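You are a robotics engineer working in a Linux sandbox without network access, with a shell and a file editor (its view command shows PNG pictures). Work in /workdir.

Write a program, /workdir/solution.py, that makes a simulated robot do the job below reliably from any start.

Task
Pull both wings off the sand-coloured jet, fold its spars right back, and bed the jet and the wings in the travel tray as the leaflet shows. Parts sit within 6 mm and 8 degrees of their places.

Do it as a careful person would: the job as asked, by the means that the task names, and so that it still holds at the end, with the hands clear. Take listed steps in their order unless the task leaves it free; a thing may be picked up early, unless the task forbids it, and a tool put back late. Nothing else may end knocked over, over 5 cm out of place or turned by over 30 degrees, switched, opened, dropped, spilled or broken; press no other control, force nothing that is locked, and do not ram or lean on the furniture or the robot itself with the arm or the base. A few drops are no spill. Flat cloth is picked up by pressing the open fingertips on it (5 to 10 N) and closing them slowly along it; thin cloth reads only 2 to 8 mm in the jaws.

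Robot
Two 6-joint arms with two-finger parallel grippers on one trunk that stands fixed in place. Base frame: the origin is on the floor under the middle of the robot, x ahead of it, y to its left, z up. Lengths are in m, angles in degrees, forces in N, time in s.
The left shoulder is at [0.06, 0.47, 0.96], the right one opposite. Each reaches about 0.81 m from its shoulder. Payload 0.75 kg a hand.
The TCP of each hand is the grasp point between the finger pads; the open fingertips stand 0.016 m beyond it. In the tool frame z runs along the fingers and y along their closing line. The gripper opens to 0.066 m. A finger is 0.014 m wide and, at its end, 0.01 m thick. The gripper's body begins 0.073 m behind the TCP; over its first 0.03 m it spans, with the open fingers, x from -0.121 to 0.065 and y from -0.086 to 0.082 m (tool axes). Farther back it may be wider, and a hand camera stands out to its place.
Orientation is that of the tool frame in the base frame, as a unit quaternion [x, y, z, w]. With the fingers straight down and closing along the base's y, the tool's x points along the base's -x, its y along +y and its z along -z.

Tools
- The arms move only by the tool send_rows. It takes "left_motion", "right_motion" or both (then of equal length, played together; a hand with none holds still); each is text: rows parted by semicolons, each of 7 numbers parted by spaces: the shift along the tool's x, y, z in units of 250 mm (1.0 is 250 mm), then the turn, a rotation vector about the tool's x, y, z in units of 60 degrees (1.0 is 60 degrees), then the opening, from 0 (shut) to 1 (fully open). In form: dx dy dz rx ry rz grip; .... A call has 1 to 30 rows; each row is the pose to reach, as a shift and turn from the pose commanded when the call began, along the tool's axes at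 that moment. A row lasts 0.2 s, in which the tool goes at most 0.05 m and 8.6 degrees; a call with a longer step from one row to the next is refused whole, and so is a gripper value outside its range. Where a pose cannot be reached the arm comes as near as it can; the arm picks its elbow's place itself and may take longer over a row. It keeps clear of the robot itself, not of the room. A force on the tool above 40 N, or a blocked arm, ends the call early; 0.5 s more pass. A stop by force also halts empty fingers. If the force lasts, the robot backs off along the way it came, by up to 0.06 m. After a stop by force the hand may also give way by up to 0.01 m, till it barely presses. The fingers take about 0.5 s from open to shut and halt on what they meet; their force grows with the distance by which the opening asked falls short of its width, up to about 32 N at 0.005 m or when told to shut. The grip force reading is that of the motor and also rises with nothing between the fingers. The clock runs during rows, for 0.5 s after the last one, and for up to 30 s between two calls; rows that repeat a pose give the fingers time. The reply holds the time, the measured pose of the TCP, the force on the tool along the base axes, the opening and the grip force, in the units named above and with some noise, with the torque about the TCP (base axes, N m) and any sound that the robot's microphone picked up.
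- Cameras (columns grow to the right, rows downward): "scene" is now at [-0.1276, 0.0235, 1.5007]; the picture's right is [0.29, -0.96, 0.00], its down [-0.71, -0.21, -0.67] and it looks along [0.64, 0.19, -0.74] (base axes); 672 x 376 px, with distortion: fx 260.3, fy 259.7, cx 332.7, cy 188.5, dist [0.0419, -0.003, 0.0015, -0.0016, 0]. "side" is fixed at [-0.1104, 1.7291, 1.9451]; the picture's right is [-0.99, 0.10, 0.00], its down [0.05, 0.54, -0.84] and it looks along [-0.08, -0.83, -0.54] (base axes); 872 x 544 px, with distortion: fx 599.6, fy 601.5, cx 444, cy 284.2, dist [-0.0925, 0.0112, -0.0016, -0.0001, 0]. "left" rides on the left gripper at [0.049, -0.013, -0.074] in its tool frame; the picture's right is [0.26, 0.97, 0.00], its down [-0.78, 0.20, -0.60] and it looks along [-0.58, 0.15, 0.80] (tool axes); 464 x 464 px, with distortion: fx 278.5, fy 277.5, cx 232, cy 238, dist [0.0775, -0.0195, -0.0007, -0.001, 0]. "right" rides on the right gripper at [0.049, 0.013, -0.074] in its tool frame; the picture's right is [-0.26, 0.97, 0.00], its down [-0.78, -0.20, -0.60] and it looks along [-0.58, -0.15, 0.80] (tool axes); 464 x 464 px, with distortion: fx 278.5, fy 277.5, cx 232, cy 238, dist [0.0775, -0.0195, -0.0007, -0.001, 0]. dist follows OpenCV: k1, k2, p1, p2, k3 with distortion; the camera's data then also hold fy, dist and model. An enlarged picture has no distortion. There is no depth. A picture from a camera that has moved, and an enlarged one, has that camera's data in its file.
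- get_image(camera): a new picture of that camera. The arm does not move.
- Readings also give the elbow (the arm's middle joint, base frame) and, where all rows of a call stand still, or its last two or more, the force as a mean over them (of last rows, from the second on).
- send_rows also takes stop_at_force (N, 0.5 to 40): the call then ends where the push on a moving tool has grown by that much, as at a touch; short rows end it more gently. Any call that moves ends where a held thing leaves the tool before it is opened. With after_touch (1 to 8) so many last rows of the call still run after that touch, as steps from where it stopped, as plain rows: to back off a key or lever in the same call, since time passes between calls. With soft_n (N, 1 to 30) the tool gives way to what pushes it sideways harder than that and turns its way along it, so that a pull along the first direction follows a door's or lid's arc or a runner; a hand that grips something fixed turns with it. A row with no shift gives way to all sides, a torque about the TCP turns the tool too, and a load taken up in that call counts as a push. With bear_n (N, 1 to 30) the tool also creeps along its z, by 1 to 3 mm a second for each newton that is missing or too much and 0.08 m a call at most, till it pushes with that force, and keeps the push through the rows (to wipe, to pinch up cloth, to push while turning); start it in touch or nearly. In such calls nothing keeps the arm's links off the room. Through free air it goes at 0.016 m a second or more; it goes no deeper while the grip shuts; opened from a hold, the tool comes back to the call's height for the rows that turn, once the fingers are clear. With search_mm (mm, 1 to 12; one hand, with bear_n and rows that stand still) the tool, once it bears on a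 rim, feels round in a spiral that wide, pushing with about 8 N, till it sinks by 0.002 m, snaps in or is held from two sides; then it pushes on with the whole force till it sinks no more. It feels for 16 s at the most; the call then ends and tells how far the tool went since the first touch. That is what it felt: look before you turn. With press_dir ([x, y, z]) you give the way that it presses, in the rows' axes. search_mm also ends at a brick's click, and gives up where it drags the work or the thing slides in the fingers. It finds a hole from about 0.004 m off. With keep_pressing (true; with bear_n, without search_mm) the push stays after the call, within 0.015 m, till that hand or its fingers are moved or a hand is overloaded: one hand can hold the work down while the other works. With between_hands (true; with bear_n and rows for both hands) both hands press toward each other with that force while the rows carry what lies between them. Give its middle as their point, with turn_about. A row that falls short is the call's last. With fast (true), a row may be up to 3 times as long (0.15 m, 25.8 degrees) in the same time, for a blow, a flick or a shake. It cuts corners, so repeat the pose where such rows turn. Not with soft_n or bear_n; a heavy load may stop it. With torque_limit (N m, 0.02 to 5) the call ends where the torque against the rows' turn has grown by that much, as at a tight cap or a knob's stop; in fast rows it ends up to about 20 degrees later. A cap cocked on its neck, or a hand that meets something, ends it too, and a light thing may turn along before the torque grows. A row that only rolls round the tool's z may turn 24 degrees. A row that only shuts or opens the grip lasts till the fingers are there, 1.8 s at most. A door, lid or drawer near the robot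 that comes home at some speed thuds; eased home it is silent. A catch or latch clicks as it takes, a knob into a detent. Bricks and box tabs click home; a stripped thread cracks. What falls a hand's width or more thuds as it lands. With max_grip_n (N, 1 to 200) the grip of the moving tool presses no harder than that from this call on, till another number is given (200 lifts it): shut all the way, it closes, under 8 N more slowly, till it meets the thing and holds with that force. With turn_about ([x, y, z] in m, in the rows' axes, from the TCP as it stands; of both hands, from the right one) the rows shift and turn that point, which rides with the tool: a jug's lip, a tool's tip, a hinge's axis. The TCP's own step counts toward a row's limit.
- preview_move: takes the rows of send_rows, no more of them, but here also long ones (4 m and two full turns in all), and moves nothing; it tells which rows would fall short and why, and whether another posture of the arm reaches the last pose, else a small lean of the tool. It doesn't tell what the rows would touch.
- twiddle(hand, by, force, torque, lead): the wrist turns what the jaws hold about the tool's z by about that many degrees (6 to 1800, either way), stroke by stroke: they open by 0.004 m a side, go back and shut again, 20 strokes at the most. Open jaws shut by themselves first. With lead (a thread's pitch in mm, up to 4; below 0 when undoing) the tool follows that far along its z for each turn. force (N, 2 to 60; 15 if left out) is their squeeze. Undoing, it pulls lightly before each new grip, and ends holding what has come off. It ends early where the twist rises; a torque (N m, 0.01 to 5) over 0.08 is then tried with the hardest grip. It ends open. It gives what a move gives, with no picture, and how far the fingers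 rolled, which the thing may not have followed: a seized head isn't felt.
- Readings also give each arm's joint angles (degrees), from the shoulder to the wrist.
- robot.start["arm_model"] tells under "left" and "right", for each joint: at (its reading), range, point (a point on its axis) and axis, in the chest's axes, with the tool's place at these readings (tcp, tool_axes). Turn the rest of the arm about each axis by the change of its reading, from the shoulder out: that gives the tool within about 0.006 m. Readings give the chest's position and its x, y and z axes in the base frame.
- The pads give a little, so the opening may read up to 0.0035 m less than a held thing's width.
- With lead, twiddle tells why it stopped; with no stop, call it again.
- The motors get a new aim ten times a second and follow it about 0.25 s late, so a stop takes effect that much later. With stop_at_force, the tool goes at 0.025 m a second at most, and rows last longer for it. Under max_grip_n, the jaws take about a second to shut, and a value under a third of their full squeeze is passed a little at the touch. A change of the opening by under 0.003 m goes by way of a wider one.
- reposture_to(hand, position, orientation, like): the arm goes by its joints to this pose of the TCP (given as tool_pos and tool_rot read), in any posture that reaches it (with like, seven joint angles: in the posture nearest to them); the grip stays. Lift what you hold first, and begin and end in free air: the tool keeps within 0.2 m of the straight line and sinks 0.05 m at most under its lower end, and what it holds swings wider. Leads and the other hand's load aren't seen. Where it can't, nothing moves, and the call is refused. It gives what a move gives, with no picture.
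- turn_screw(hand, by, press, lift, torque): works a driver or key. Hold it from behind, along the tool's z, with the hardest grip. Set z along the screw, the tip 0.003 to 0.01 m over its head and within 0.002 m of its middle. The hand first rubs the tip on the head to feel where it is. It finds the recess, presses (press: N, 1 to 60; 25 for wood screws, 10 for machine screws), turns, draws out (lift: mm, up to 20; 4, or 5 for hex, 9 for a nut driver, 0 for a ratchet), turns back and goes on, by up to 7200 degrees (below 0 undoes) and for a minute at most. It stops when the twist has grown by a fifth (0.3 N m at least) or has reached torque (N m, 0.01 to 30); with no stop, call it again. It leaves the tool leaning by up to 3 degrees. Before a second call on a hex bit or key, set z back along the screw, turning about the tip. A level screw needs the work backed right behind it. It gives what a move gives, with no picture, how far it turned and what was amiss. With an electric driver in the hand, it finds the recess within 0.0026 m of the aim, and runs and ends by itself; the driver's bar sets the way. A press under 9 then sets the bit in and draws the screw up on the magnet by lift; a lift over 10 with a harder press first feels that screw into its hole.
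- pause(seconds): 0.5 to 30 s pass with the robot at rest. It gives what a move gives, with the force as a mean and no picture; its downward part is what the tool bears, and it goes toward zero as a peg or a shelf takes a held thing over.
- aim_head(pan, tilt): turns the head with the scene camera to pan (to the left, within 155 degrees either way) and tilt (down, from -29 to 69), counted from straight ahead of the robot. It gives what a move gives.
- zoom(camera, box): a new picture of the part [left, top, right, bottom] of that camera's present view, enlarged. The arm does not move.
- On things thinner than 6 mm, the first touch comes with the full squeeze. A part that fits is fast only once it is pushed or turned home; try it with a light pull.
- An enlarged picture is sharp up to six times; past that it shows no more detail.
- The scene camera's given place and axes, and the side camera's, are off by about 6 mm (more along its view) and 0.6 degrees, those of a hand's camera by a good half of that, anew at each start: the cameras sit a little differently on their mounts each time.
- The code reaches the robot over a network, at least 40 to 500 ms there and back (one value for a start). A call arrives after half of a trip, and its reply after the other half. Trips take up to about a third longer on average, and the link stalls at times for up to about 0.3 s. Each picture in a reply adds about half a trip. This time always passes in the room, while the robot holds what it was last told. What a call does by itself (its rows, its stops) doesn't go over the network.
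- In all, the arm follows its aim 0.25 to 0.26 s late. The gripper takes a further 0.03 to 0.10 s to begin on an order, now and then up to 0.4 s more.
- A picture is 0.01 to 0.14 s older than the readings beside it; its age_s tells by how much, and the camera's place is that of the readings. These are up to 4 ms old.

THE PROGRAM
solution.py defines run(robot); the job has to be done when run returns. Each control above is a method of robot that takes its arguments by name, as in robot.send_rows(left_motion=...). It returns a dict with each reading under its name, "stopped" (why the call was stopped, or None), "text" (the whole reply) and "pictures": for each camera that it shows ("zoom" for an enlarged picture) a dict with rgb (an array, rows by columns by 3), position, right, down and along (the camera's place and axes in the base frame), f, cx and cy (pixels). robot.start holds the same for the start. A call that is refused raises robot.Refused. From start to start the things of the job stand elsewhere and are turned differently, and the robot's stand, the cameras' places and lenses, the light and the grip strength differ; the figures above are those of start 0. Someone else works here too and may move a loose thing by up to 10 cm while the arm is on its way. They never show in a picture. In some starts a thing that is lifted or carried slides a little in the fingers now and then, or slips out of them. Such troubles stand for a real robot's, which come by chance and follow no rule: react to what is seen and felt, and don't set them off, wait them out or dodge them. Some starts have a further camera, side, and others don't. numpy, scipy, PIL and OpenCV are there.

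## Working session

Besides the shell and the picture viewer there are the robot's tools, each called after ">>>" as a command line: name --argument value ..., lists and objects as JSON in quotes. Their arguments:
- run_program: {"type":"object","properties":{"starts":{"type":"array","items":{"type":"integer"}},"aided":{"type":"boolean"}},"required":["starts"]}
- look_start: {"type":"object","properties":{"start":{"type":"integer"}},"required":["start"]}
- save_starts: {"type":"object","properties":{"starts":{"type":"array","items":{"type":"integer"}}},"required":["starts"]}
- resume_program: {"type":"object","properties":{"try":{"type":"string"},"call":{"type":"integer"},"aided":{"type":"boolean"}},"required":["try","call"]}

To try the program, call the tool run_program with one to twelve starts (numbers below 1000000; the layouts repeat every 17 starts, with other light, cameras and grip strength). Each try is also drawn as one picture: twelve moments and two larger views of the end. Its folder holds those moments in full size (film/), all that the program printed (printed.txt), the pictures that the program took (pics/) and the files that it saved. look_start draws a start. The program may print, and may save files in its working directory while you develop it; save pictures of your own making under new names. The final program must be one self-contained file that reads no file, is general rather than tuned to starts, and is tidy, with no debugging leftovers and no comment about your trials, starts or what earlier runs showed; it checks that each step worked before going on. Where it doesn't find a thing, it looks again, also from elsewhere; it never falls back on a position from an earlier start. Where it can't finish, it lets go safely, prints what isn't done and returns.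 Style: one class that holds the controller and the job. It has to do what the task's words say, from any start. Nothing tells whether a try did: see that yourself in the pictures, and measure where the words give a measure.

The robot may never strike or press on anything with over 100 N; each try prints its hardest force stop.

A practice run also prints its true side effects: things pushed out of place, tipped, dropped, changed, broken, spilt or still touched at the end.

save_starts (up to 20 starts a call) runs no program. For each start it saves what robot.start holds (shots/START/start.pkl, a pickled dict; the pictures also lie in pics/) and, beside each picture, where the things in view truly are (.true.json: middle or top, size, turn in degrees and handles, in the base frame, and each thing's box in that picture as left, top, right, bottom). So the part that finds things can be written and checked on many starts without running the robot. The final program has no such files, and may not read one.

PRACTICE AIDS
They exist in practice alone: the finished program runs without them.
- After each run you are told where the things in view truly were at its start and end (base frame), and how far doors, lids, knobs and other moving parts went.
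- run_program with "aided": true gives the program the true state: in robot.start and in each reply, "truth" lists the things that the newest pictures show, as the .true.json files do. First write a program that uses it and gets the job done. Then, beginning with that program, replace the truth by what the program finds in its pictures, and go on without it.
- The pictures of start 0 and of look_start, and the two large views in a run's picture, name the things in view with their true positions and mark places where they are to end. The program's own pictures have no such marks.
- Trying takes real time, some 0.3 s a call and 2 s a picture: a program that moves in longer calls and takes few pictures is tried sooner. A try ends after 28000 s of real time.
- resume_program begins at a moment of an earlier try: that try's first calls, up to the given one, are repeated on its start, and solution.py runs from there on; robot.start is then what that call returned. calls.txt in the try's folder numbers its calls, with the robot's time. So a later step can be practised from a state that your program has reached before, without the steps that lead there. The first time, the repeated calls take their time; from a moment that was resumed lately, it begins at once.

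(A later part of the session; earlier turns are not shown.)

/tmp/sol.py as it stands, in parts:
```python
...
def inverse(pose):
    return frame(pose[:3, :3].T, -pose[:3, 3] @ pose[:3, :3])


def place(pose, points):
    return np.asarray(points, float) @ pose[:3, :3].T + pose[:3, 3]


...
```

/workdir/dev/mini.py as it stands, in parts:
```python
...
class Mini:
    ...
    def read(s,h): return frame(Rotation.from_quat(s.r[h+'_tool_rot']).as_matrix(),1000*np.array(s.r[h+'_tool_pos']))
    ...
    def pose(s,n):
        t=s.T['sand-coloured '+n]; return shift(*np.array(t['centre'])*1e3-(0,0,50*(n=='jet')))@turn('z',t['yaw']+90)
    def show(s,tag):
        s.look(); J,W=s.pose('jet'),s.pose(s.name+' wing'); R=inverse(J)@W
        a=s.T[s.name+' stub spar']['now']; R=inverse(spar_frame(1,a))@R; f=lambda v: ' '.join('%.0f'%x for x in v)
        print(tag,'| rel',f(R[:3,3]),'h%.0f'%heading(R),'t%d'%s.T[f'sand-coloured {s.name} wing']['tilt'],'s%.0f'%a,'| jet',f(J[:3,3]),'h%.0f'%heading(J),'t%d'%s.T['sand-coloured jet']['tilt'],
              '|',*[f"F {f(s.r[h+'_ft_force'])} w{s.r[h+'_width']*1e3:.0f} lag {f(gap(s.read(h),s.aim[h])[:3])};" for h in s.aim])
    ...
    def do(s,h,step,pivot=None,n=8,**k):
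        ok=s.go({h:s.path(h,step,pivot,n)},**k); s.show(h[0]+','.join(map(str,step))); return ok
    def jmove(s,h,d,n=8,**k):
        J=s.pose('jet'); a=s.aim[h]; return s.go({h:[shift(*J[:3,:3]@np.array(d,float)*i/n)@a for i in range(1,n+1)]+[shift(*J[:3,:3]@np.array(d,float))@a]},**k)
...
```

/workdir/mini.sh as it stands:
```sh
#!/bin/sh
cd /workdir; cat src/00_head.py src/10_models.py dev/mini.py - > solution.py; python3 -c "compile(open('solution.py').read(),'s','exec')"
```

```bash
cd /workdir; for d in runs/02[89]_* runs/03[0-5]_*; do echo "== $d"; cut -c1-150 $d/printed.txt | awk 'NR<=2 || NR%3==0' | head -14; done
```

```text
== runs/028_start17
Traceback (most recent call last):
  File "solution.py", line 461, in run
  File "solution.py", line 431, in __init__
  File "solution.py", line 432, in read
KeyError: 'left_tool_rot'
== runs/029_start17
start | wing in jet [ 94. -40.  44.] h13 t 3 | spars [0.5, 0.4] | jet [442. 180. 751.] h74 t 1 | l F[ 2. -1. -0.] w45 lag[0. 0. 0. 0. 0. 0.] r F[ 0.  
l [ 0 12  0  0  0  8] | wing in jet [ 92. -40.  44.] h14 t 3 | spars [-0.0, -0.0] | jet [436. 178. 751.] h78 t 1 | l F[ 5. -2. -0.] w45 lag[1. 1. 2. 0
l [ 0 12  0  0  0  8] | wing in jet [ 92. -38.  41.] h15 t 7 | spars [-0.0, -0.0] | jet [430. 178. 755.] h80 t 4 | l F[ 3. -1.  0.] w44 lag[ 1.  1.  4
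l [15  0  0  0  0  0] | wing in jet [ 91. -34.  36.] h17 t 17 | spars [-0.0, -0.0] | jet [417. 175. 771.] h87 t 15 | l F[ 4. -6.  0.] w41 lag[ 4. 17. 
== runs/030_start17
start | wing in jet [ 94. -40.  44.] h13 t 3 | spars [0.5, 0.4] | jet [442. 180. 751.] h74 t 1 | l F[ 2. -1. -0.] w45 lag[0. 0. 0. 0. 0. 0.] r F[ 0.  
l [  0   0 -10   0   5   0] | wing in jet [ 92. -39.  43.] h13 t 4 | spars [0.9, 0.5] | jet [444. 180. 752.] h74 t 2 | l F[-2.  0.  1.] w45 lag[-1.  1
l [  0   0 -10   0   5   0] | wing in jet [ 92. -39.  38.] h11 t 10 | spars [1.5, 3.3] | jet [445. 181. 758.] h73 t 8 | l F[-1.  0.  3.] w42 lag[-3. -
l [ 0  0  0 12  0  0] | wing in jet [ 92. -39.  33.] h10 t 18 | spars [2.5, 5.9] | jet [444. 196. 772.] h69 t 15 | l F[ -8. -11.   5.] w38 lag[  8.  4
l [ 0  0  0 12  0  0] | wing in jet [ 93. -35.  40.] h15 t 11 | spars [0.1, 0.9] | jet [459. 229. 758.] h70 t 8 | l F[-2.  0. -0.] w37 lag[0. 0. 0. 0.
l [  0   0   0 -24   0   0] | wing in jet [ 92. -36.  31.] h14 t 19 | spars [0.1, 1.2] | jet [458. 231. 776.] h72 t 17 | l F[ 5. -1. -0.] w27 lag[ 0. 
l [ 0  0  0  0  0 30] | wing in jet [ 91. -34.  23.] h13 t 23 | spars [0.1, 0.0] | jet [461. 227. 787.] h75 t 21 | l F[ 4.  0. -0.] w26 lag[ 2.  2.  6
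l [ 0  0  0  0  0 30] | wing in jet [ 90. -28.  19.] h15 t 29 | spars [0.2, 0.0] | jet [460. 224. 805.] h71 t 27 | l F[ 4. -1. -0.] w20 lag[-0.  5.  1
== runs/031_start17
touch | rel 35 6 -2 h16 t10 s7 | jet 446 172 759 h79 t8 | F -0 1 0 w42 lag 0 -1 -0; F 2 1 2 w0 lag -1 24 -16;
press | rel 36 6 2 h16 t6 s7 | jet 446 176 755 h78 t4 | F 0 2 0 w42 lag -2 -5 0; F 3 4 8 w0 lag -1 21 -36;
l48,-1,-3,0,0,0 | rel 35 7 -2 h17 t3 s2 | jet 446 176 750 h78 t0 | F -5 -1 1 w60 lag 1 3 -4; F -0 0 8 w0 lag -1 21 -35;
l0,12,0,0,0,3 | rel 35 7 -2 h18 t3 s3 | jet 442 176 750 h82 t0 | F 6 -1 -1 w28 lag -1 -1 0; F -0 -0 5 w0 lag -1 21 -35;
l0,12,0,0,0,3 | rel 33 7 -2 h20 t3 s2 | jet 434 173 750 h91 t0 | F 5 0 -0 w26 lag -3 -4 2; F -1 -3 11 w0 lag -1 21 -35;
== runs/032_start17
l0,0,0,0,0,-7 | rel 37 5 -2 h14 t5 s6 | jet 440 181 757 h74 t2 | F -4 1 -1 w45 lag -0 -2 -5; F -0 1 -2 w15 lag 1 -1 -0;
l0,0,0,0,0,-7 | rel 36 5 -3 h15 t9 s7 | jet 438 186 762 h71 t6 | F -2 0 -2 w44 lag -3 -5 -5; F -1 1 -3 w15 lag 6 -5 -0;
l0,0,0,0,0,-7 | rel 36 6 -11 h15 t20 s7 | jet 437 190 777 h67 t17 | F -2 1 -0 w40 lag -7 -6 -6; F -2 1 -0 w15 lag 11 -9 -0;
wait | rel 35 8 -10 h17 t27 s9 | jet 434 193 796 h62 t24 | F 1 0 1 w37 lag -9 -6 -7; F -2 2 -0 w15 lag 19 -15 -3;
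l15,0,0,0,0,0 | rel 35 11 -14 h19 t28 s10 | jet 441 196 800 h60 t26 | F -5 -7 -0 w37 lag 7 30 -7; F -0 8 1 w14 lag 18 -18 -6;
== runs/033_start17
wait | rel 34 9 -10 h19 t19 s9 | jet 445 180 775 h74 t16 | F 2 0 0 w39 lag -3 -3 -2; F 0 -2 -1 w15 lag -1 -0 -3;
wait | rel 33 9 -12 h19 t20 s9 | jet 446 180 778 h74 t17 | F 2 0 1 w38 lag -3 -2 -4; F -1 -0 0 w15 lag -1 -1 -5;
wait | rel 31 11 -12 h19 t21 s8 | jet 447 181 780 h73 t18 | F 2 -0 0 w38 lag -4 -2 -5; F -1 -2 1 w15 lag -2 -1 -6;
   STOP stopped in row 3 (right hand): the held thing left the tool; the comma
wig(0, 0, 0, 0, 0, 6) | rel 24 13 -21 h20 t21 s-0 | jet 435 183 778 h67 t18 | F 4 -1 1 w36 lag -2 1 5; F -0 1 0 w0 lag -0 -0 0;
wig(25, 0, 0, 0, 0, 0) | rel 20 12 -20 h21 t21 s-0 | jet 437 181 779 h67 t18 | F 3 -2 0 w36 lag -2 6 -1; F -0 1 0 w0 lag 0 0 0;
== runs/034_start17
Traceback (most recent call last):
  File "solution.py", line 2018, in run
  File "solution.py", line 1993, in plan
  File "solution.py", line 1432, in plan
== runs/035_start17
  62 set_jet_down Trouble the jet is not where it should be
Traceback (most recent call last):
<run_path>.Trouble: the jet is not where it should be
```

```bash
cd /workdir; cut -c1-130 runs/032_start17/printed.txt | tail -n +5; ls runs/037_start17 runs/037_start17/film
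```

```text
l0,0,0,0,0,-7 | rel 35 8 -11 h16 t25 s8 | jet 434 194 792 h62 t23 | F -0 0 -1 w38 lag -9 -6 -7; F -3 2 2 w14 lag 19 -15 -2;
wait | rel 35 8 -10 h17 t27 s9 | jet 434 193 796 h62 t24 | F 1 0 1 w37 lag -9 -6 -7; F -2 2 -0 w15 lag 19 -15 -3;
l15,0,0,0,0,0 | rel 35 8 -11 h17 t27 s10 | jet 436 193 798 h62 t25 | F -4 -5 -1 w37 lag -3 7 -7; F -1 7 2 w15 lag 18 -16 -4;
l15,0,0,0,0,0 | rel 34 8 -13 h18 t28 s10 | jet 437 194 799 h61 t25 | F -5 -4 1 w37 lag 3 20 -7; F 0 6 0 w15 lag 18 -16 -4;
l15,0,0,0,0,0 | rel 35 11 -14 h19 t28 s10 | jet 441 196 800 h60 t26 | F -5 -7 -0 w37 lag 7 30 -7; F -0 8 1 w14 lag 18 -18 -6;
wait | rel 35 11 -15 h19 t29 s10 | jet 442 197 801 h60 t27 | F -4 -7 -1 w37 lag 7 29 -6; F 1 8 1 w14 lag 18 -19 -8;
runs/037_start17:
calls.txt
film
film.png
pics
printed.txt
solution.py

runs/037_start17/film:
00_0s.png
01_34s.png
02_59s.png
03_105s.png
04_135s.png
05_173s.png
06_208s.png
07_270s.png
08_277s.png
09_284s.png
10_288s.png
11_306s.png
```

View /workdir/runs/037_start17/film.png

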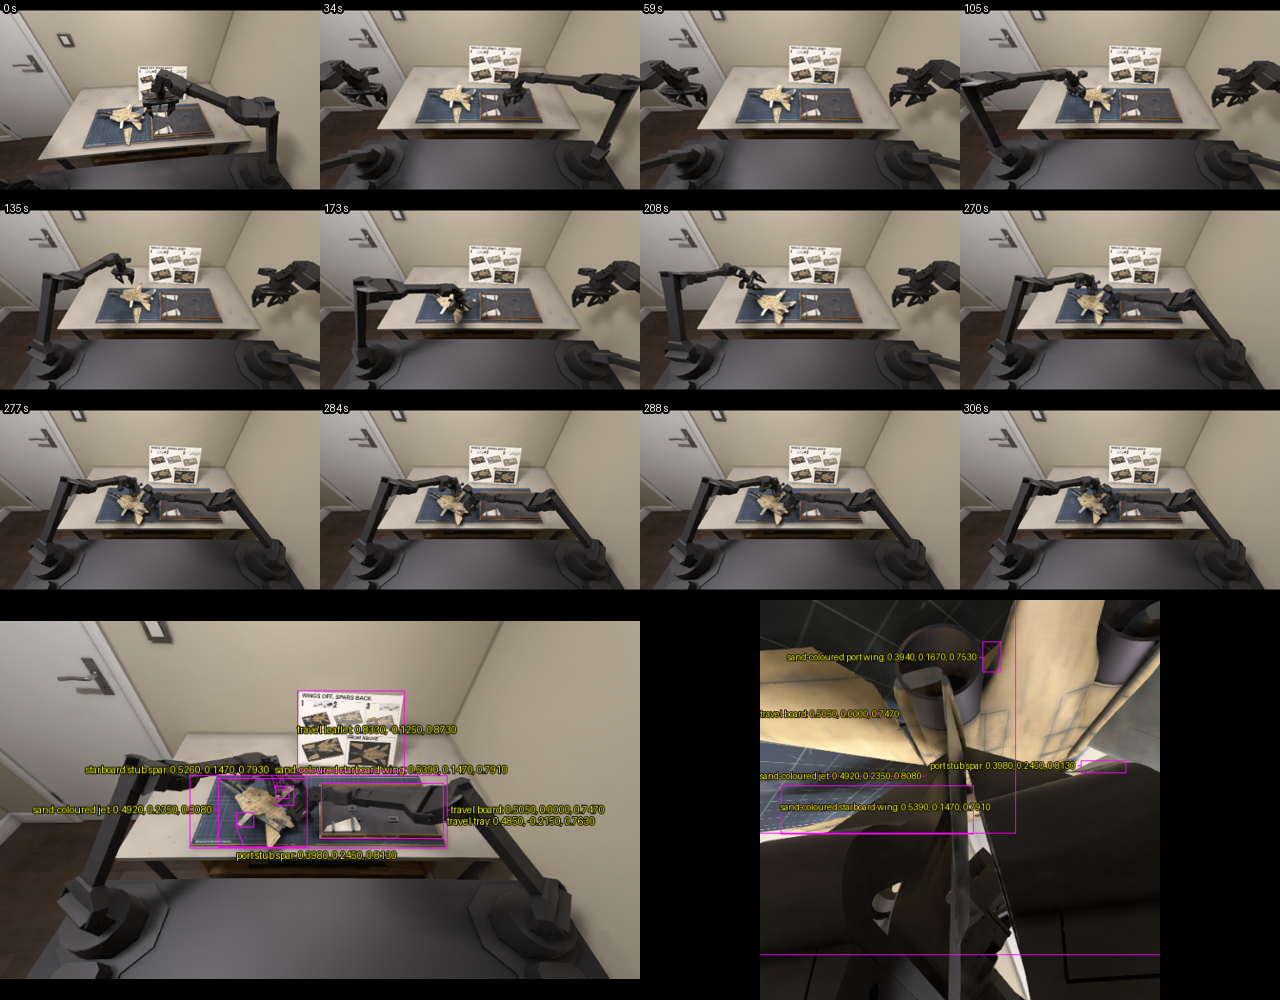

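```bash
cd /workdir; cat dev/t49.py; ls runs | tr '\n' ' '; cd dev; python3 t49.py 027_start17 25 2>&1 | cut -c1-110 | head -70
```

```text
from lib import *
np.set_printoptions(precision=0)
L=load_log(sys.argv[1]); name='starboard'; last=None; lt=-99
for i,e in enumerate(L):
    T=e['truth']; 
    try: j=T['sand-coloured jet']; w=T[f'sand-coloured {name} wing']; a=T[name+' stub spar']['now']
    except KeyError: continue
    if j['tilt']>2: continue
    J=shift(*np.array(j['centre'])*1e3-(0,0,50))@turn('z',j['yaw']+90)@spar_frame(1,a); W=inverse(J)@shift(*np.array(w['centre'])*1e3)@turn('z',w['yaw']+90)
    cur=np.r_[W[:3,3],heading(W),w['tilt'],a]; t=e['read']['t']
    if t-lt>int(sys.argv[2]): print(e['n'],int(t),cur); lt=t
003_start16 004_start16 005_start4 006_start4 006_start9 007_start4 007_start9 008_start4 009_start0 009_start1 009_start11 009_start12 009_start13 009_start14 009_start15 009_start2 009_start3 009_start5 009_start7 009_start9 010_start16 011_start16 011_start4 012_start16 013_start4 014_start9 015_start22 015_start5 015_start9 016_start21 016_start26 016_start4 016_start6 016_start8 016_start9 017_start12 017_start4 017_start6 017_start8 018_start21 018_start4 018_start6 019_start16 019_start21 019_start4 019_start6 020_start16 020_start4 021_start16 021_start4 022_start4 022_start8 023_start4 024_start4 025_start4 026_start0 026_start11 026_start12 026_start16 026_start2 026_start4 027_start1 027_start13 027_start14 027_start15 027_start17 027_start3 027_start7 027_start9 028_start17 029_start17 030_start17 031_start17 032_start17 033_start17 034_start17 035_start17 036_start17 037_start17 15 25 [39.  1. -3. 12.  3.  0.]
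22 57 [39.  1. -3. 12.  3.  0.]
32 96 [39.  1. -3. 12.  3.  0.]
42 132 [39.  1. -3. 12.  3.  0.]
49 164 [39.  1. -3. 12.  3.  0.]
74 208 [38.  3. -2. 12.  3.  0.]
81 233 [38.  3. -2. 12.  3.  0.]
95 264 [38.  3. -2. 12.  3.  0.]
120 320 [36.  6. -4. 16.  4.  3.]
127 347 [36.  6. -4. 16.  4.  3.]
138 374 [35.  5. -4. 16.  4.  3.]
150 402 [35.  5. -4. 16.  4.  3.]
158 432 [35.  5. -4. 16.  4.  3.]
189 494 [35.  8. -1. 19.  5.  4.]
196 520 [35.  8. -1. 19.  5.  4.]
208 548 [34.  7. -1. 19.  5.  4.]
219 577 [34.  7. -1. 18.  5.  4.]
225 606 [34.  7. -1. 18.  5.  4.]
242 636 [34.  7. -1. 20.  5.  6.]
249 663 [34.  7. -1. 20.  5.  6.]
261 689 [34.  8. -1. 21.  4.  7.]
276 726 [32. 10. -1. 23.  4.  7.]
282 756 [32. 10. -1. 23.  4.  7.]
299 785 [32. 10. -1. 23.  4.  6.]
306 811 [32. 10. -1. 23.  4.  6.]
316 838 [32. 10. -1. 22.  4.  6.]
329 872 [32. 10. -1. 23.  4.  6.]
335 902 [32. 10. -1. 23.  4.  6.]
361 944 [31. 10. -1. 24.  4. 11.]
369 972 [31. 10. -1. 24.  4. 11.]
375 999 [31. 10. -1. 24.  4. 11.]
394 1032 [30. 12. -1. 25.  4. 13.]
401 1058 [30. 12. -1. 25.  4. 13.]
414 1090 [30. 13. -1. 25.  4. 13.]
437 1142 [28. 13. -1. 29.  4. 14.]
444 1168 [28. 13. -1. 29.  4. 14.]
455 1194 [26. 13. -1. 29.  4. 14.]
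468 1228 [26. 14. -1. 30.  4. 14.]
474 1258 [26. 14. -1. 30.  4. 14.]
491 1288 [25. 13. -1. 30.  4. 13.]
498 1314 [25. 13. -1. 30.  4. 13.]
512 1349 [25. 13. -1. 30.  4. 13.]
519 1375 [25. 13. -1. 30.  4. 13.]
534 1415 [25. 14. -1. 30.  4. 13.]
541 1441 [25. 14. -1. 30.  4. 13.]
551 1466 [25. 13. -3. 31.  6. 14.]
569 1502 [24. 16. -1. 33.  5. 16.]
574 1528 [24. 16. -1. 33.  5. 16.]
589 1560 [24. 16. -1. 34.  5. 17.]
595 1592 [24. 16. -1. 34.  5. 17.]
610 1624 [24. 16. -1. 34.  5. 18.]
616 1655 [24. 16. -1. 34.  5. 18.]
633 1685 [26. 20.  0. 38.  4. 20.]
642 1723 [30. 23.  0. 39.  4. 17.]
654 1757 [33. 25.  0. 40.  4. 18.]
659 1787 [ 46.  25. -44.  59.   0.  25.]
671 1815 [ 44.  31. -44.  61.   0.  25.]
679 1847 [ 44.  31. -44.  61.   0.  25.]
686 1876 [ 44.  31. -44.  61.   0.  25.]
```

```bash
cd /workdir; grep -E "^\[ *[0-9]+ +[0-9]+s\] {1,3}(TAKE_OFF|PULL_APART|BRING|DRAG|FOLD|STOW|!!)|!!|HALT|plan " runs/027_start17/res.txt | cut -c1-125 | awk 'NR<=62'
```

```text
[ 46   150s] PULL_APART starboard wing
[ 46   150s]   !! NoWay the starboard wing does not point to the left
[ 46   150s] BRING_JET_BETWEEN starboard wing
[ 46   150s]   plan jet left (0, -1, -20, 1) -> [-60. 180.   0.] h75 t0 0.3s
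[ 81   234s] PULL_APART starboard wing
[ 81   234s]   plan starboard wing left (1, -8, -30, -1) -> [ 26.1 359.5  45.3] h87 t2 0.1s
[ 81   234s]   plan jet right (-1, -19, -42, -1) -> [-62.6 180.1   0. ] h75 t0 0.0s
[105   288s]   HALT left ['stopped in row 26 (left hand): the arm was blocked; the commanded pose is now the measured one'] [
[105   288s]   !! Trouble the left arm halted: stopped in row 26 (left hand): the arm was blocked; the commanded pose is now 
[127   347s] PULL_APART starboard wing
[127   347s]   plan starboard wing left (1, -8, -30, 1) -> [ 53.4 370.8  43.6] h73 t3 0.2s
[127   347s]   plan jet right (-1, -19, -42, 1) -> [-78.2 216.2   0.9] h60 t2 0.0s
[138   375s]   !! Trouble the jet is not where it should be
[153   415s] PULL_APART starboard wing
[153   415s]   plan starboard wing left (1, -8, -30, 1) -> [ 51.9 371.8  43.8] h74 t3 0.1s
[153   415s]   plan jet right (-1, -19, -42, -1) -> [-77.9 216.4   0.9] h60 t2 0.0s
[175   465s]   HALT left ['stopped in row 24 (left hand): the arm was blocked; the commanded pose is now the measured one'] [
[175   465s]   !! Trouble the left arm halted: stopped in row 24 (left hand): the arm was blocked; the commanded pose is now 
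[196   520s] PULL_APART starboard wing
[196   520s]   plan starboard wing left (1, 5, -30, -1) -> [ 59.7 374.5  46. ] h75 t4 0.2s
[196   520s]   plan jet right (-1, -19, -42, 1) -> [-65.2 219.4  -0.1] h60 t0 0.0s
[208   548s]   !! Trouble the jet is not where it should be
[222   590s] TAKE_OFF starboard wing
[222   590s]   plan starboard wing left (1, -8, 0, 1) -> [ 61.5 373.3  46. ] h75 t4 1.5s
[235   623s]   !! Trouble the starboard wing sits tight
[249   663s] TAKE_OFF starboard wing
[249   663s]   plan starboard wing left (1, -8, 0, -1) -> [ 77.3 408.   45.9] h75 t4 2.0s
[264   693s]   !! Trouble the starboard wing sits tight
[279   739s] TAKE_OFF starboard wing
[279   739s]   plan starboard wing left (1, -8, 10, 1) -> [101.1 442.6  46. ] h74 t4 1.6s
[292   772s]   !! Trouble the starboard wing sits tight
[306   812s] TAKE_OFF starboard wing
[306   812s]   plan starboard wing left (1, 5, 25, -1) -> [115.5 476.3  45.8] h75 t4 1.9s
[317   839s]   !! Trouble the starboard wing sits tight
[333   887s] BRING_JET_NEARER starboard wing
[333   887s]   plan jet left (0, -1, -20, 1) -> [-60. 340.   0.] h75 t0 0.2s
[369   973s] DRAG starboard wing
[369   973s]   !! NoWay the starboard wing is out of reach
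[369   973s] PULL_APART starboard wing
[369   973s]   plan starboard wing left (1, -8, -42, -1) -> [ 23.1 520.8  45.7] h89 t4 0.7s
[369   973s]   !! NoWay no way was found to move the jet
[369   973s] BRING_JET_BETWEEN starboard wing
[369   973s]   plan jet left (0, 1, -20, 1) -> [-60. 180.   0.] h75 t0 0.2s
[401  1058s] DRAG starboard wing
[401  1058s]   !! NoWay the starboard wing is out of reach
[401  1058s] PULL_APART starboard wing
[401  1058s]   plan starboard wing left (1, -8, -42, -1) -> [ 26.9 361.1  45.6] h88 t4 0.4s
[401  1058s]   plan jet right (-1, -19, -42, -1) -> [-59.6 179.8  -0. ] h75 t0 0.0s
[423  1112s]   HALT left ['stopped in row 23 (left hand): the arm was blocked; the commanded pose is now the measured one'] [
[423  1112s]   !! Trouble the left arm halted: stopped in row 23 (left hand): the arm was blocked; the commanded pose is now 
[444  1169s] DRAG starboard wing
[444  1169s]   !! NoWay the starboard wing is out of reach
[444  1169s] PULL_APART starboard wing
[444  1169s]   !! NoWay no way was found to move the starboard wing
[444  1169s] TAKE_OFF starboard wing
[444  1169s]   plan starboard wing left (1, -8, -15, -1) -> [ 39.6 369.4  45.3] h78 t3 1.8s
[456  1194s]   !! Trouble the starboard wing sits tight
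[471  1240s] DRAG starboard wing
[471  1240s]   !! NoWay the starboard wing is out of reach
[471  1240s] PULL_APART starboard wing
[471  1240s]   !! NoWay no way was found to move the starboard wing
[471  1240s] TAKE_OFF starboard wing
```

```bash
cd /workdir; ./mini.sh <<'E'
def experiment(m):
    m.show('start')
    J=m.pose('jet'); print('tools in jet',*[(inverse(J)@m.read(h))[:3,2:].T.round(2).tolist() for h in ('left','right')])
    m.do('left',(0,5,25,0,0,0),n=4)
    m.do('left',(-15,-58,0,0,0,0),n=6)
    m.do('left',(0,0,-27,0,0,0),n=6)
    for k in range(7):
        m.do('left',(4,10,0,0,0,0),n=4)
    for k in range(2):
        m.r=m.robot.pause(seconds=5); m.show('wait')
E
```

```text
(no output)
```

>>> resume_program --try "036_start17" --call 99 --aided true

```text
start 17: the program ran to its end; ended at 304 s after 26 calls; force stops 0; side effects: show jet is still touched; show starboard wing is still touched; picture: runs/038_start17/film.png
truly, at the start (base frame, m): sand-coloured jet middle [0.551, 0.23, 0.8], turned -102.0 degrees; sand-coloured port wing middle [0.394, 0.167, 0.753], turned -97.0 degrees; sand-coloured starboard wing middle [0.635, 0.169, 0.794], turned -90.0 degrees; travel board middle [0.505, 0.0, 0.747], turned -90.0 degrees; port stub spar middle [0.462, 0.199, 0.797], turned to 0.0 degrees (shut 48.0, open 0.0); travel tray middle [0.485, -0.215, 0.763], turned -90.0 degrees
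truly, at the end (base frame, m): sand-coloured jet middle [0.507, 0.227, 0.804], turned -124.0 degrees; sand-coloured port wing middle [0.394, 0.167, 0.753], turned -97.0 degrees; sand-coloured starboard wing middle [0.561, 0.143, 0.793], turned -110.0 degrees; starboard stub spar middle [0.547, 0.141, 0.795], turned to -0.0 degrees (shut 48.0, open 0.0); travel board middle [0.505, 0.0, 0.747], turned -90.0 degrees; port stub spar middle [0.412, 0.232, 0.805], turned to 0.3 degrees (shut 48.0, open 0.0); travel tray middle [0.485, -0.215, 0.763], turned -90.0 degrees; travel leaflet middle [0.833, -0.125, 0.873], turned -95.0 degrees
truly, parts that move: port stub spar turns from 48 (shut) to 0 (open) degrees: 0 at the start, 0 to 0.3 on the way, 0.3 at the end; starboard stub spar turns from 48 (shut) to 0 (open) degrees: -0 at the start, -0 to 5.7 on the way, -0 at the end
start | rel 38 5 -2 h13 t4 s-0 | jet 485 237 751 h-30 t1 | F 1 -1 -1 w0 lag 0 0 0; F 0 1 -0 w2 lag 0 0 0;
tools in jet [[0.36, -0.01, -0.93], [120.92, -9.63, 38.0]] [[-0.11, 0.69, -0.72], [32.24, -144.43, 59.8]]
l0,5,25,0,0,0 | rel 38 5 -2 h13 t4 s-0 | jet 485 237 751 h-30 t1 | F 0 -1 -2 w0 lag 4 -0 12; F 1 0 0 w2 lag 0 0 0;
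l-15,-58,0,0,0,0 | rel 37 3 -4 h13 t5 s6 | jet 485 238 751 h-30 t1 | F 8 -2 -0 w0 lag -13 -15 4; F -0 -2 -0 w2 lag 1 -1 0;
l0,0,-27,0,0,0 | rel 36 4 -9 h13 t7 s5 | jet 492 236 755 h-33 t4 | F -1 3 9 w0 lag -15 -8 -20; F 0 1 1 w2 lag 1 -1 -1;
l4,10,0,0,0,0 | rel 35 4 -11 h13 t8 s5 | jet 496 235 756 h-35 t6 | F -5 5 9 w0 lag -6 0 -18; F 1 1 0 w2 lag 1 -2 -2;
l4,10,0,0,0,0 | rel 35 5 -12 h13 t9 s4 | jet 499 233 756 h-36 t7 | F -9 5 10 w0 lag 1 9 -17; F 1 2 1 w3 lag 0 -2 -3;
l4,10,0,0,0,0 | rel 36 5 -13 h14 t9 s4 | jet 504 231 757 h-37 t7 | F -11 4 9 w0 lag 6 17 -16; F 2 2 -2 w3 lag -3 0 -3;
l4,10,0,0,0,0 | rel 35 4 -13 h13 t9 s4 | jet 508 228 757 h-37 t7 | F -12 2 9 w0 lag 11 26 -17; F 4 3 -2 w3 lag -6 3 -3;
l4,10,0,0,0,0 | rel 35 4 -12 h13 t9 s2 | jet 511 226 756 h-37 t7 | F -10 1 9 w0 lag 15 33 -16; F 4 3 -1 w3 lag -9 4 -3;
l4,10,0,0,0,0 | rel 36 5 -11 h14 t8 s-0 | jet 510 226 756 h-37 t6 | F -12 1 10 w0 lag 17 37 -17; F 6 2 -3 w3 lag -10 5 -3;
l4,10,0,0,0,0 | rel 36 5 -10 h14 t7 s-0 | jet 508 226 755 h-35 t5 | F -12 -1 8 w0 lag 20 42 -17; F 5 3 -3 w3 lag -11 6 -2;
wait | rel 36 4 -8 h14 t7 s-0 | jet 507 227 754 h-34 t4 | F -9 -2 9 w0 lag 17 40 -19; F 6 3 -2 w3 lag -11 6 -2;
wait | rel 36 4 -8 h14 t6 s-0 | jet 507 227 754 h-34 t4 | F -8 -3 9 w0 lag 16 39 -19; F 6 2 -2 w2 lag -12 7 -2;
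```

```bash
cd /workdir; cat >> dev/mini.py <<'E'
def tip(m,h): return place(inverse(m.pose('jet'))@m.read(h),(0,0,16)).round()
def goto(m,h,p,tries=3):
    for _ in range(tries):
        d=np.array(p)-tip(m,h)
        if np.linalg.norm(d)<2.5: break
        m.jmove(h,d,n=int(np.linalg.norm(d)/8)+2)
E
./mini.sh <<'E'
def experiment(m):
    p=tip(m,'left'); print(p)
    goto(m,'left',p+(0,6,45)); goto(m,'left',(p[0]-15,-84,p[2]+45)); m.show('over')
    goto(m,'left',(p[0]-15,-84,p[2]+8)); m.show('down'); print(tip(m,'left'))
    for k in range(8):
        m.do('left',(4,10,0,0,0,0),n=4)
    for k in range(2):
        m.r=m.robot.pause(seconds=5); m.show('wait')
    print(tip(m,'left'))
E
```

```text
(no output)
```

>>> resume_program --try "036_start17" --call 99 --aided true

```text
start 17: the program ran to its end; ended at 312 s after 29 calls; force stops 0; side effects: show jet is still touched; show starboard spar is still touched; picture: runs/039_start17/film.png
truly, at the start (base frame, m): sand-coloured jet middle [0.551, 0.23, 0.8], turned -102.0 degrees; sand-coloured port wing middle [0.394, 0.167, 0.753], turned -97.0 degrees; sand-coloured starboard wing middle [0.635, 0.169, 0.794], turned -90.0 degrees; travel board middle [0.505, 0.0, 0.747], turned -90.0 degrees; port stub spar middle [0.462, 0.199, 0.797], turned to 0.0 degrees (shut 48.0, open 0.0); travel tray middle [0.485, -0.215, 0.763], turned -90.0 degrees
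truly, at the end (base frame, m): sand-coloured jet middle [0.498, 0.23, 0.801], turned -120.0 degrees; sand-coloured port wing middle [0.394, 0.167, 0.753], turned -97.0 degrees; sand-coloured starboard wing middle [0.559, 0.151, 0.796], turned -104.0 degrees; starboard stub spar middle [0.545, 0.147, 0.798], turned to -0.0 degrees (shut 48.0, open 0.0); travel board middle [0.505, 0.0, 0.747], turned -90.0 degrees; port stub spar middle [0.404, 0.229, 0.797], turned to 0.3 degrees (shut 48.0, open 0.0); travel tray middle [0.485, -0.215, 0.763], turned -90.0 degrees; travel leaflet middle [0.833, -0.125, 0.873], turned -95.0 degrees
truly, parts that move: port stub spar turns from 48 (shut) to 0 (open) degrees: 0 at the start, 0 to 0.3 on the way, 0.3 at the end; starboard stub spar turns from 48 (shut) to 0 (open) degrees: -0 at the start, -0 to 0.1 on the way, -0 at the end
[127. -10.  23.]
over | rel 38 5 -2 h14 t4 s-0 | jet 485 237 751 h-30 t1 | F 5 -4 -0 w0 lag -1 -2 6; F 0 1 -1 w2 lag 0 0 -0;
down | rel 36 5 -2 h14 t4 s-0 | jet 485 237 751 h-30 t1 | F 0 -1 2 w0 lag -5 1 -12; F 2 1 -1 w2 lag 0 0 -0;
[113. -85.  31.]
l4,10,0,0,0,0 | rel 36 5 -2 h15 t4 s-0 | jet 485 237 751 h-30 t1 | F -4 2 2 w0 lag -0 1 -6; F 1 1 -0 w2 lag 0 0 -0;
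l4,10,0,0,0,0 | rel 36 5 -2 h15 t4 s-0 | jet 485 237 751 h-30 t1 | F -4 2 2 w0 lag 2 4 -7; F 2 1 1 w2 lag 0 0 -0;
l4,10,0,0,0,0 | rel 37 6 -3 h15 t5 s-0 | jet 486 236 751 h-30 t1 | F -8 2 2 w0 lag 7 12 -6; F 2 1 0 w2 lag -1 1 -0;
l4,10,0,0,0,0 | rel 36 5 -3 h15 t5 s-0 | jet 488 235 751 h-30 t1 | F -10 1 2 w0 lag 14 21 -7; F 3 2 -0 w2 lag -3 2 0;
l4,10,0,0,0,0 | rel 36 6 -3 h15 t5 s-0 | jet 491 233 751 h-30 t1 | F -11 -0 2 w0 lag 19 30 -7; F 5 3 0 w2 lag -5 3 -0;
l4,10,0,0,0,0 | rel 36 5 -3 h15 t4 s-0 | jet 494 232 752 h-30 t1 | F -11 -2 3 w0 lag 25 39 -8; F 6 4 0 w2 lag -8 5 -0;
l4,10,0,0,0,0 | rel 36 5 -3 h15 t4 s-0 | jet 496 230 751 h-30 t1 | F -12 -3 4 w0 lag 29 47 -8; F 7 4 -0 w2 lag -11 7 -1;
l4,10,0,0,0,0 | rel 36 5 -3 h15 t4 s-0 | jet 497 230 751 h-30 t1 | F -15 -3 6 w0 lag 34 55 -10; F 8 4 -0 w2 lag -11 7 -1;
wait | rel 36 5 -2 h15 t4 s-0 | jet 498 230 751 h-30 t1 | F -14 -4 5 w0 lag 33 56 -11; F 9 6 0 w2 lag -12 7 -1;
wait | rel 36 5 -2 h16 t4 s-0 | jet 498 230 751 h-30 t1 | F -12 -6 6 w0 lag 33 56 -11; F 9 6 0 w2 lag -12 7 -1;
[120. -70.  30.]
```

```bash
cd /workdir; ./mini.sh <<'E'
def experiment(m):
    p=tip(m,'left'); print(p)
    goto(m,'left',p+(0,6,45)); goto(m,'left',(138,-80,p[2]+45)); m.show('over')
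    goto(m,'left',(138,-80,p[2]+8)); print(tip(m,'left'))
    for k in range(8):
        m.do('left',(5,10,0,0,0,0),n=4)
    for k in range(2):
        m.r=m.robot.pause(seconds=5); m.show('wait')
    print(tip(m,'left'))
E
```

```text
(no output)
```

>>> resume_program --try "036_start17" --call 99 --aided true

```text
start 17: the program ran to its end; ended at 312 s after 29 calls; force stops 0; side effects: show jet is still touched; picture: runs/040_start17/film.png
truly, at the start (base frame, m): sand-coloured jet middle [0.551, 0.23, 0.8], turned -102.0 degrees; sand-coloured port wing middle [0.394, 0.167, 0.753], turned -97.0 degrees; sand-coloured starboard wing middle [0.635, 0.169, 0.794], turned -90.0 degrees; travel board middle [0.505, 0.0, 0.747], turned -90.0 degrees; port stub spar middle [0.462, 0.199, 0.797], turned to 0.0 degrees (shut 48.0, open 0.0); travel tray middle [0.485, -0.215, 0.763], turned -90.0 degrees
truly, at the end (base frame, m): sand-coloured jet middle [0.478, 0.242, 0.8], turned -119.0 degrees; sand-coloured port wing middle [0.394, 0.167, 0.753], turned -97.0 degrees; sand-coloured starboard wing middle [0.54, 0.165, 0.796], turned -103.0 degrees; starboard stub spar middle [0.525, 0.159, 0.797], turned to 2.1 degrees (shut 48.0, open 0.0); travel board middle [0.505, 0.0, 0.747], turned -90.0 degrees; port stub spar middle [0.384, 0.239, 0.797], turned to 0.3 degrees (shut 48.0, open 0.0); travel tray middle [0.485, -0.215, 0.763], turned -90.0 degrees; travel leaflet middle [0.833, -0.125, 0.873], turned -95.0 degrees; engine kit board middle [0.735, 0.315, 0.418], turned -90.0 degrees
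truly, parts that move: port stub spar turns from 48 (shut) to 0 (open) degrees: 0 at the start, 0 to 0.3 on the way, 0.3 at the end; starboard stub spar turns from 48 (shut) to 0 (open) degrees: -0 at the start, -0 to 2.1 on the way, 2.1 at the end
[127. -10.  23.]
over | rel 38 5 -2 h14 t4 s-0 | jet 485 237 751 h-30 t1 | F 1 -1 1 w0 lag -4 0 -9; F 1 1 -0 w2 lag 0 0 -0;
[139. -81.  31.]
l5,10,0,0,0,0 | rel 37 6 -2 h15 t4 s-0 | jet 485 237 751 h-30 t1 | F -5 3 1 w0 lag -1 1 -6; F 0 0 -1 w2 lag 0 0 -0;
l5,10,0,0,0,0 | rel 36 5 -2 h15 t4 s-0 | jet 485 237 751 h-30 t1 | F -6 3 1 w0 lag 1 4 -7; F 0 0 -0 w2 lag 0 0 -0;
l5,10,0,0,0,0 | rel 36 5 -3 h14 t4 s-0 | jet 484 237 751 h-29 t1 | F -4 2 0 w0 lag 4 12 -10; F -0 0 0 w2 lag 0 -0 -1;
l5,10,0,0,0,0 | rel 36 5 -2 h15 t4 s-0 | jet 484 238 751 h-29 t1 | F -6 0 4 w0 lag 7 18 -12; F 4 4 0 w2 lag 1 -0 -1;
l5,10,0,0,0,0 | rel 36 6 -3 h16 t4 s-0 | jet 483 239 751 h-29 t1 | F -6 0 3 w0 lag 10 24 -12; F 1 1 -0 w2 lag 1 -1 -1;
l5,10,0,0,0,0 | rel 36 7 -2 h17 t3 s-0 | jet 478 241 750 h-29 t0 | F -5 -1 4 w0 lag 11 28 -14; F 2 2 2 w2 lag 4 -4 -2;
l5,10,0,0,0,0 | rel 36 7 -2 h18 t3 s-0 | jet 478 242 750 h-29 t0 | F -5 2 1 w0 lag 5 15 -9; F 0 0 2 w2 lag 5 -4 -2;
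l5,10,0,0,0,0 | rel 36 7 -2 h18 t3 s0 | jet 478 242 750 h-29 t0 | F -7 4 1 w0 lag -0 2 -6; F 1 2 -1 w2 lag 5 -4 -2;
wait | rel 36 8 -1 h19 t5 s1 | jet 478 242 750 h-29 t0 | F -5 3 1 w0 lag -1 2 -6; F 0 2 -1 w2 lag 5 -4 -2;
wait | rel 35 7 -1 h18 t5 s2 | jet 478 242 750 h-29 t0 | F -4 2 1 w0 lag -1 2 -6; F 1 2 -1 w2 lag 5 -4 -2;
[178.  -1.  27.]
```

```bash
cd /workdir; ./mini.sh <<'E'
def experiment(m):
    p=tip(m,'left')
    goto(m,'left',p+(0,6,45)); goto(m,'left',(134,-80,p[2]+45))
    goto(m,'left',(134,-80,p[2]+8)); print(tip(m,'left'))
    for k in range(7):
        m.do('left',(-2,14,0,0,0,0),n=4)
    for k in range(4):
        m.r=m.robot.pause(seconds=6); m.show('wait')
    print(tip(m,'left'))
E
```

```text
(no output)
```

>>> resume_program --try "036_start17" --call 99 --aided true

```text
start 17: the program ran to its end; ended at 327 s after 30 calls; force stops 0; side effects: show jet is still touched; show starboard spar is still touched; picture: runs/041_start17/film.png
truly, at the start (base frame, m): sand-coloured jet middle [0.551, 0.23, 0.8], turned -102.0 degrees; sand-coloured port wing middle [0.394, 0.167, 0.753], turned -97.0 degrees; sand-coloured starboard wing middle [0.635, 0.169, 0.794], turned -90.0 degrees; travel board middle [0.505, 0.0, 0.747], turned -90.0 degrees; port stub spar middle [0.462, 0.199, 0.797], turned to 0.0 degrees (shut 48.0, open 0.0); travel tray middle [0.485, -0.215, 0.763], turned -90.0 degrees
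truly, at the end (base frame, m): sand-coloured jet middle [0.469, 0.247, 0.803], turned -117.0 degrees; sand-coloured port wing middle [0.394, 0.167, 0.753], turned -97.0 degrees; sand-coloured starboard wing middle [0.534, 0.172, 0.798], turned -100.0 degrees; starboard stub spar middle [0.52, 0.167, 0.8], turned to -0.0 degrees (shut 48.0, open 0.0); travel board middle [0.505, 0.0, 0.747], turned -90.0 degrees; port stub spar middle [0.375, 0.241, 0.797], turned to 0.3 degrees (shut 48.0, open 0.0); travel tray middle [0.485, -0.215, 0.763], turned -90.0 degrees; travel leaflet middle [0.833, -0.125, 0.873], turned -95.0 degrees
truly, parts that move: port stub spar turns from 48 (shut) to 0 (open) degrees: 0 at the start, 0 to 0.3 on the way, 0.3 at the end; starboard stub spar turns from 48 (shut) to 0 (open) degrees: -0 at the start, -0 to -0 on the way, -0 at the end
[134. -80.  31.]
l-2,14,0,0,0,0 | rel 36 5 -2 h15 t4 s-0 | jet 485 237 751 h-30 t1 | F 2 -2 -1 w0 lag -1 3 -3; F 0 1 0 w2 lag 0 0 -0;
l-2,14,0,0,0,0 | rel 37 4 -2 h14 t4 s-0 | jet 483 238 751 h-29 t1 | F 4 -6 2 w0 lag 7 15 1; F 2 2 1 w2 lag 1 -1 -0;
l-2,14,0,0,0,0 | rel 36 5 -3 h15 t5 s-0 | jet 479 241 751 h-29 t1 | F 3 -8 0 w0 lag 14 25 1; F 2 3 -0 w2 lag 4 -3 -0;
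l-2,14,0,0,0,0 | rel 35 5 -3 h15 t4 s-0 | jet 476 242 752 h-28 t2 | F 3 -11 1 w0 lag 20 36 0; F 4 6 -1 w2 lag 6 -4 -1;
l-2,14,0,0,0,0 | rel 37 6 -1 h16 t5 s-0 | jet 473 244 752 h-28 t2 | F 1 -12 2 w0 lag 26 48 -1; F 4 7 -0 w2 lag 7 -5 -1;
l-2,14,0,0,0,0 | rel 36 6 -1 h16 t4 s-0 | jet 471 245 753 h-27 t2 | F -1 -15 3 w0 lag 32 60 -2; F 6 8 0 w2 lag 8 -6 -2;
l-2,14,0,0,0,0 | rel 37 6 0 h16 t5 s-0 | jet 467 247 754 h-26 t3 | F -2 -16 4 w0 lag 37 70 -5; F 7 10 -4 w2 lag 9 -8 -2;
wait | rel 36 6 -1 h16 t4 s-0 | jet 469 247 753 h-27 t2 | F -1 -0 -1 w0 lag 37 71 -5; F 0 0 -1 w2 lag 10 -8 -2;
wait | rel 36 6 -1 h16 t4 s-0 | jet 469 247 753 h-27 t2 | F 0 -0 -0 w0 lag 37 71 -5; F 1 0 -1 w2 lag 10 -8 -2;
wait | rel 36 6 -2 h16 t4 s-0 | jet 469 247 753 h-27 t2 | F 1 -1 1 w0 lag 37 71 -5; F 0 0 -1 w2 lag 10 -8 -2;
wait | rel 36 6 -2 h17 t4 s-0 | jet 469 247 753 h-27 t2 | F 0 -1 0 w0 lag 37 71 -5; F 0 0 -0 w2 lag 10 -8 -1;
[127. -71.  23.]
```

```bash
cd /workdir; ./mini.sh <<'E'
def experiment(m):
    p=tip(m,'left')
    goto(m,'left',p+(0,6,45)); goto(m,'left',(146,-78,p[2]+45))
    goto(m,'left',(146,-78,p[2]+10)); print(tip(m,'left'))
    for k in range(8):
        m.do('left',(-2,12,1,0,0,0),n=4)
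    for k in range(3):
        m.r=m.robot.pause(seconds=6); m.show('wait')
    print(tip(m,'left'))
E
```

```text
(no output)
```

>>> resume_program --try "036_start17" --call 99 --aided true

```text
start 17: the program ran to its end; ended at 321 s after 30 calls; force stops 0; side effects: show jet is still touched; picture: runs/042_start17/film.png
truly, at the start (base frame, m): sand-coloured jet middle [0.551, 0.23, 0.8], turned -102.0 degrees; sand-coloured port wing middle [0.394, 0.167, 0.753], turned -97.0 degrees; sand-coloured starboard wing middle [0.635, 0.169, 0.794], turned -90.0 degrees; travel board middle [0.505, 0.0, 0.747], turned -90.0 degrees; port stub spar middle [0.462, 0.199, 0.797], turned to 0.0 degrees (shut 48.0, open 0.0); travel tray middle [0.485, -0.215, 0.763], turned -90.0 degrees
truly, at the end (base frame, m): sand-coloured jet middle [0.467, 0.25, 0.8], turned -118.0 degrees; sand-coloured port wing middle [0.394, 0.167, 0.753], turned -97.0 degrees; sand-coloured starboard wing middle [0.532, 0.19, 0.797], turned -78.0 degrees; starboard stub spar middle [0.516, 0.169, 0.797], turned to 2.0 degrees (shut 48.0, open 0.0); port stub spar middle [0.372, 0.245, 0.797], turned to 0.2 degrees (shut 48.0, open 0.0); travel board middle [0.505, 0.0, 0.747], turned -90.0 degrees; travel tray middle [0.485, -0.215, 0.763], turned -90.0 degrees; travel leaflet middle [0.833, -0.125, 0.873], turned -95.0 degrees; engine kit board middle [0.735, 0.315, 0.418], turned -90.0 degrees
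truly, parts that move: port stub spar turns from 48 (shut) to 0 (open) degrees: 0 at the start, 0 to 0.3 on the way, 0.2 at the end; starboard stub spar turns from 48 (shut) to 0 (open) degrees: -0 at the start, -0 to 2 on the way, 2 at the end
[147. -78.  33.]
l-2,12,1,0,0,0 | rel 36 5 -3 h14 t4 s0 | jet 485 237 751 h-30 t1 | F 4 -3 0 w0 lag -1 1 -1; F 2 0 1 w2 lag 0 0 -0;
l-2,12,1,0,0,0 | rel 36 5 -2 h14 t4 s-0 | jet 484 237 751 h-29 t1 | F 4 -6 1 w0 lag 5 11 2; F 2 2 1 w2 lag 0 0 -0;
l-2,12,1,0,0,0 | rel 36 5 -2 h15 t4 s-0 | jet 481 239 751 h-29 t1 | F 3 -7 1 w0 lag 10 19 0; F 2 2 -0 w2 lag 2 -2 -0;
l-2,12,1,0,0,0 | rel 36 7 -2 h16 t4 s-0 | jet 478 241 751 h-29 t1 | F 5 -9 -1 w0 lag 14 27 -0; F 2 4 3 w2 lag 5 -4 -1;
l-2,12,1,0,0,0 | rel 36 7 -1 h17 t4 s-0 | jet 473 244 751 h-28 t1 | F 3 -10 1 w0 lag 18 35 -1; F 2 5 0 w2 lag 7 -6 -1;
l-2,12,1,0,0,0 | rel 36 7 -1 h18 t4 s-0 | jet 469 247 752 h-27 t1 | F 1 -11 2 w0 lag 21 41 -2; F 5 8 -4 w2 lag 10 -8 -2;
l-2,12,1,0,0,0 | rel 35 9 0 h20 t4 s-0 | jet 465 249 752 h-27 t1 | F 2 -12 1 w0 lag 24 48 -4; F 2 7 1 w2 lag 12 -10 -3;
l-2,12,1,0,0,0 | rel 34 8 1 h20 t5 s-0 | jet 463 251 752 h-26 t2 | F 2 -14 3 w0 lag 27 56 -5; F 5 10 -3 w2 lag 13 -11 -3;
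wait | rel 33 11 1 h24 t5 s-0 | jet 463 251 752 h-26 t2 | F -1 -11 4 w0 lag 25 51 -5; F 4 9 -3 w2 lag 13 -11 -3;
wait | rel 31 14 0 h28 t5 s-0 | jet 463 250 751 h-26 t1 | F -2 -11 6 w0 lag 22 45 -6; F 5 10 -6 w2 lag 14 -11 -3;
wait | rel 30 22 0 h42 t4 s2 | jet 466 250 750 h-28 t0 | F -0 -2 6 w0 lag 1 17 -16; F 2 3 -1 w2 lag 13 -11 -6;
[148.  -5.  46.]
```

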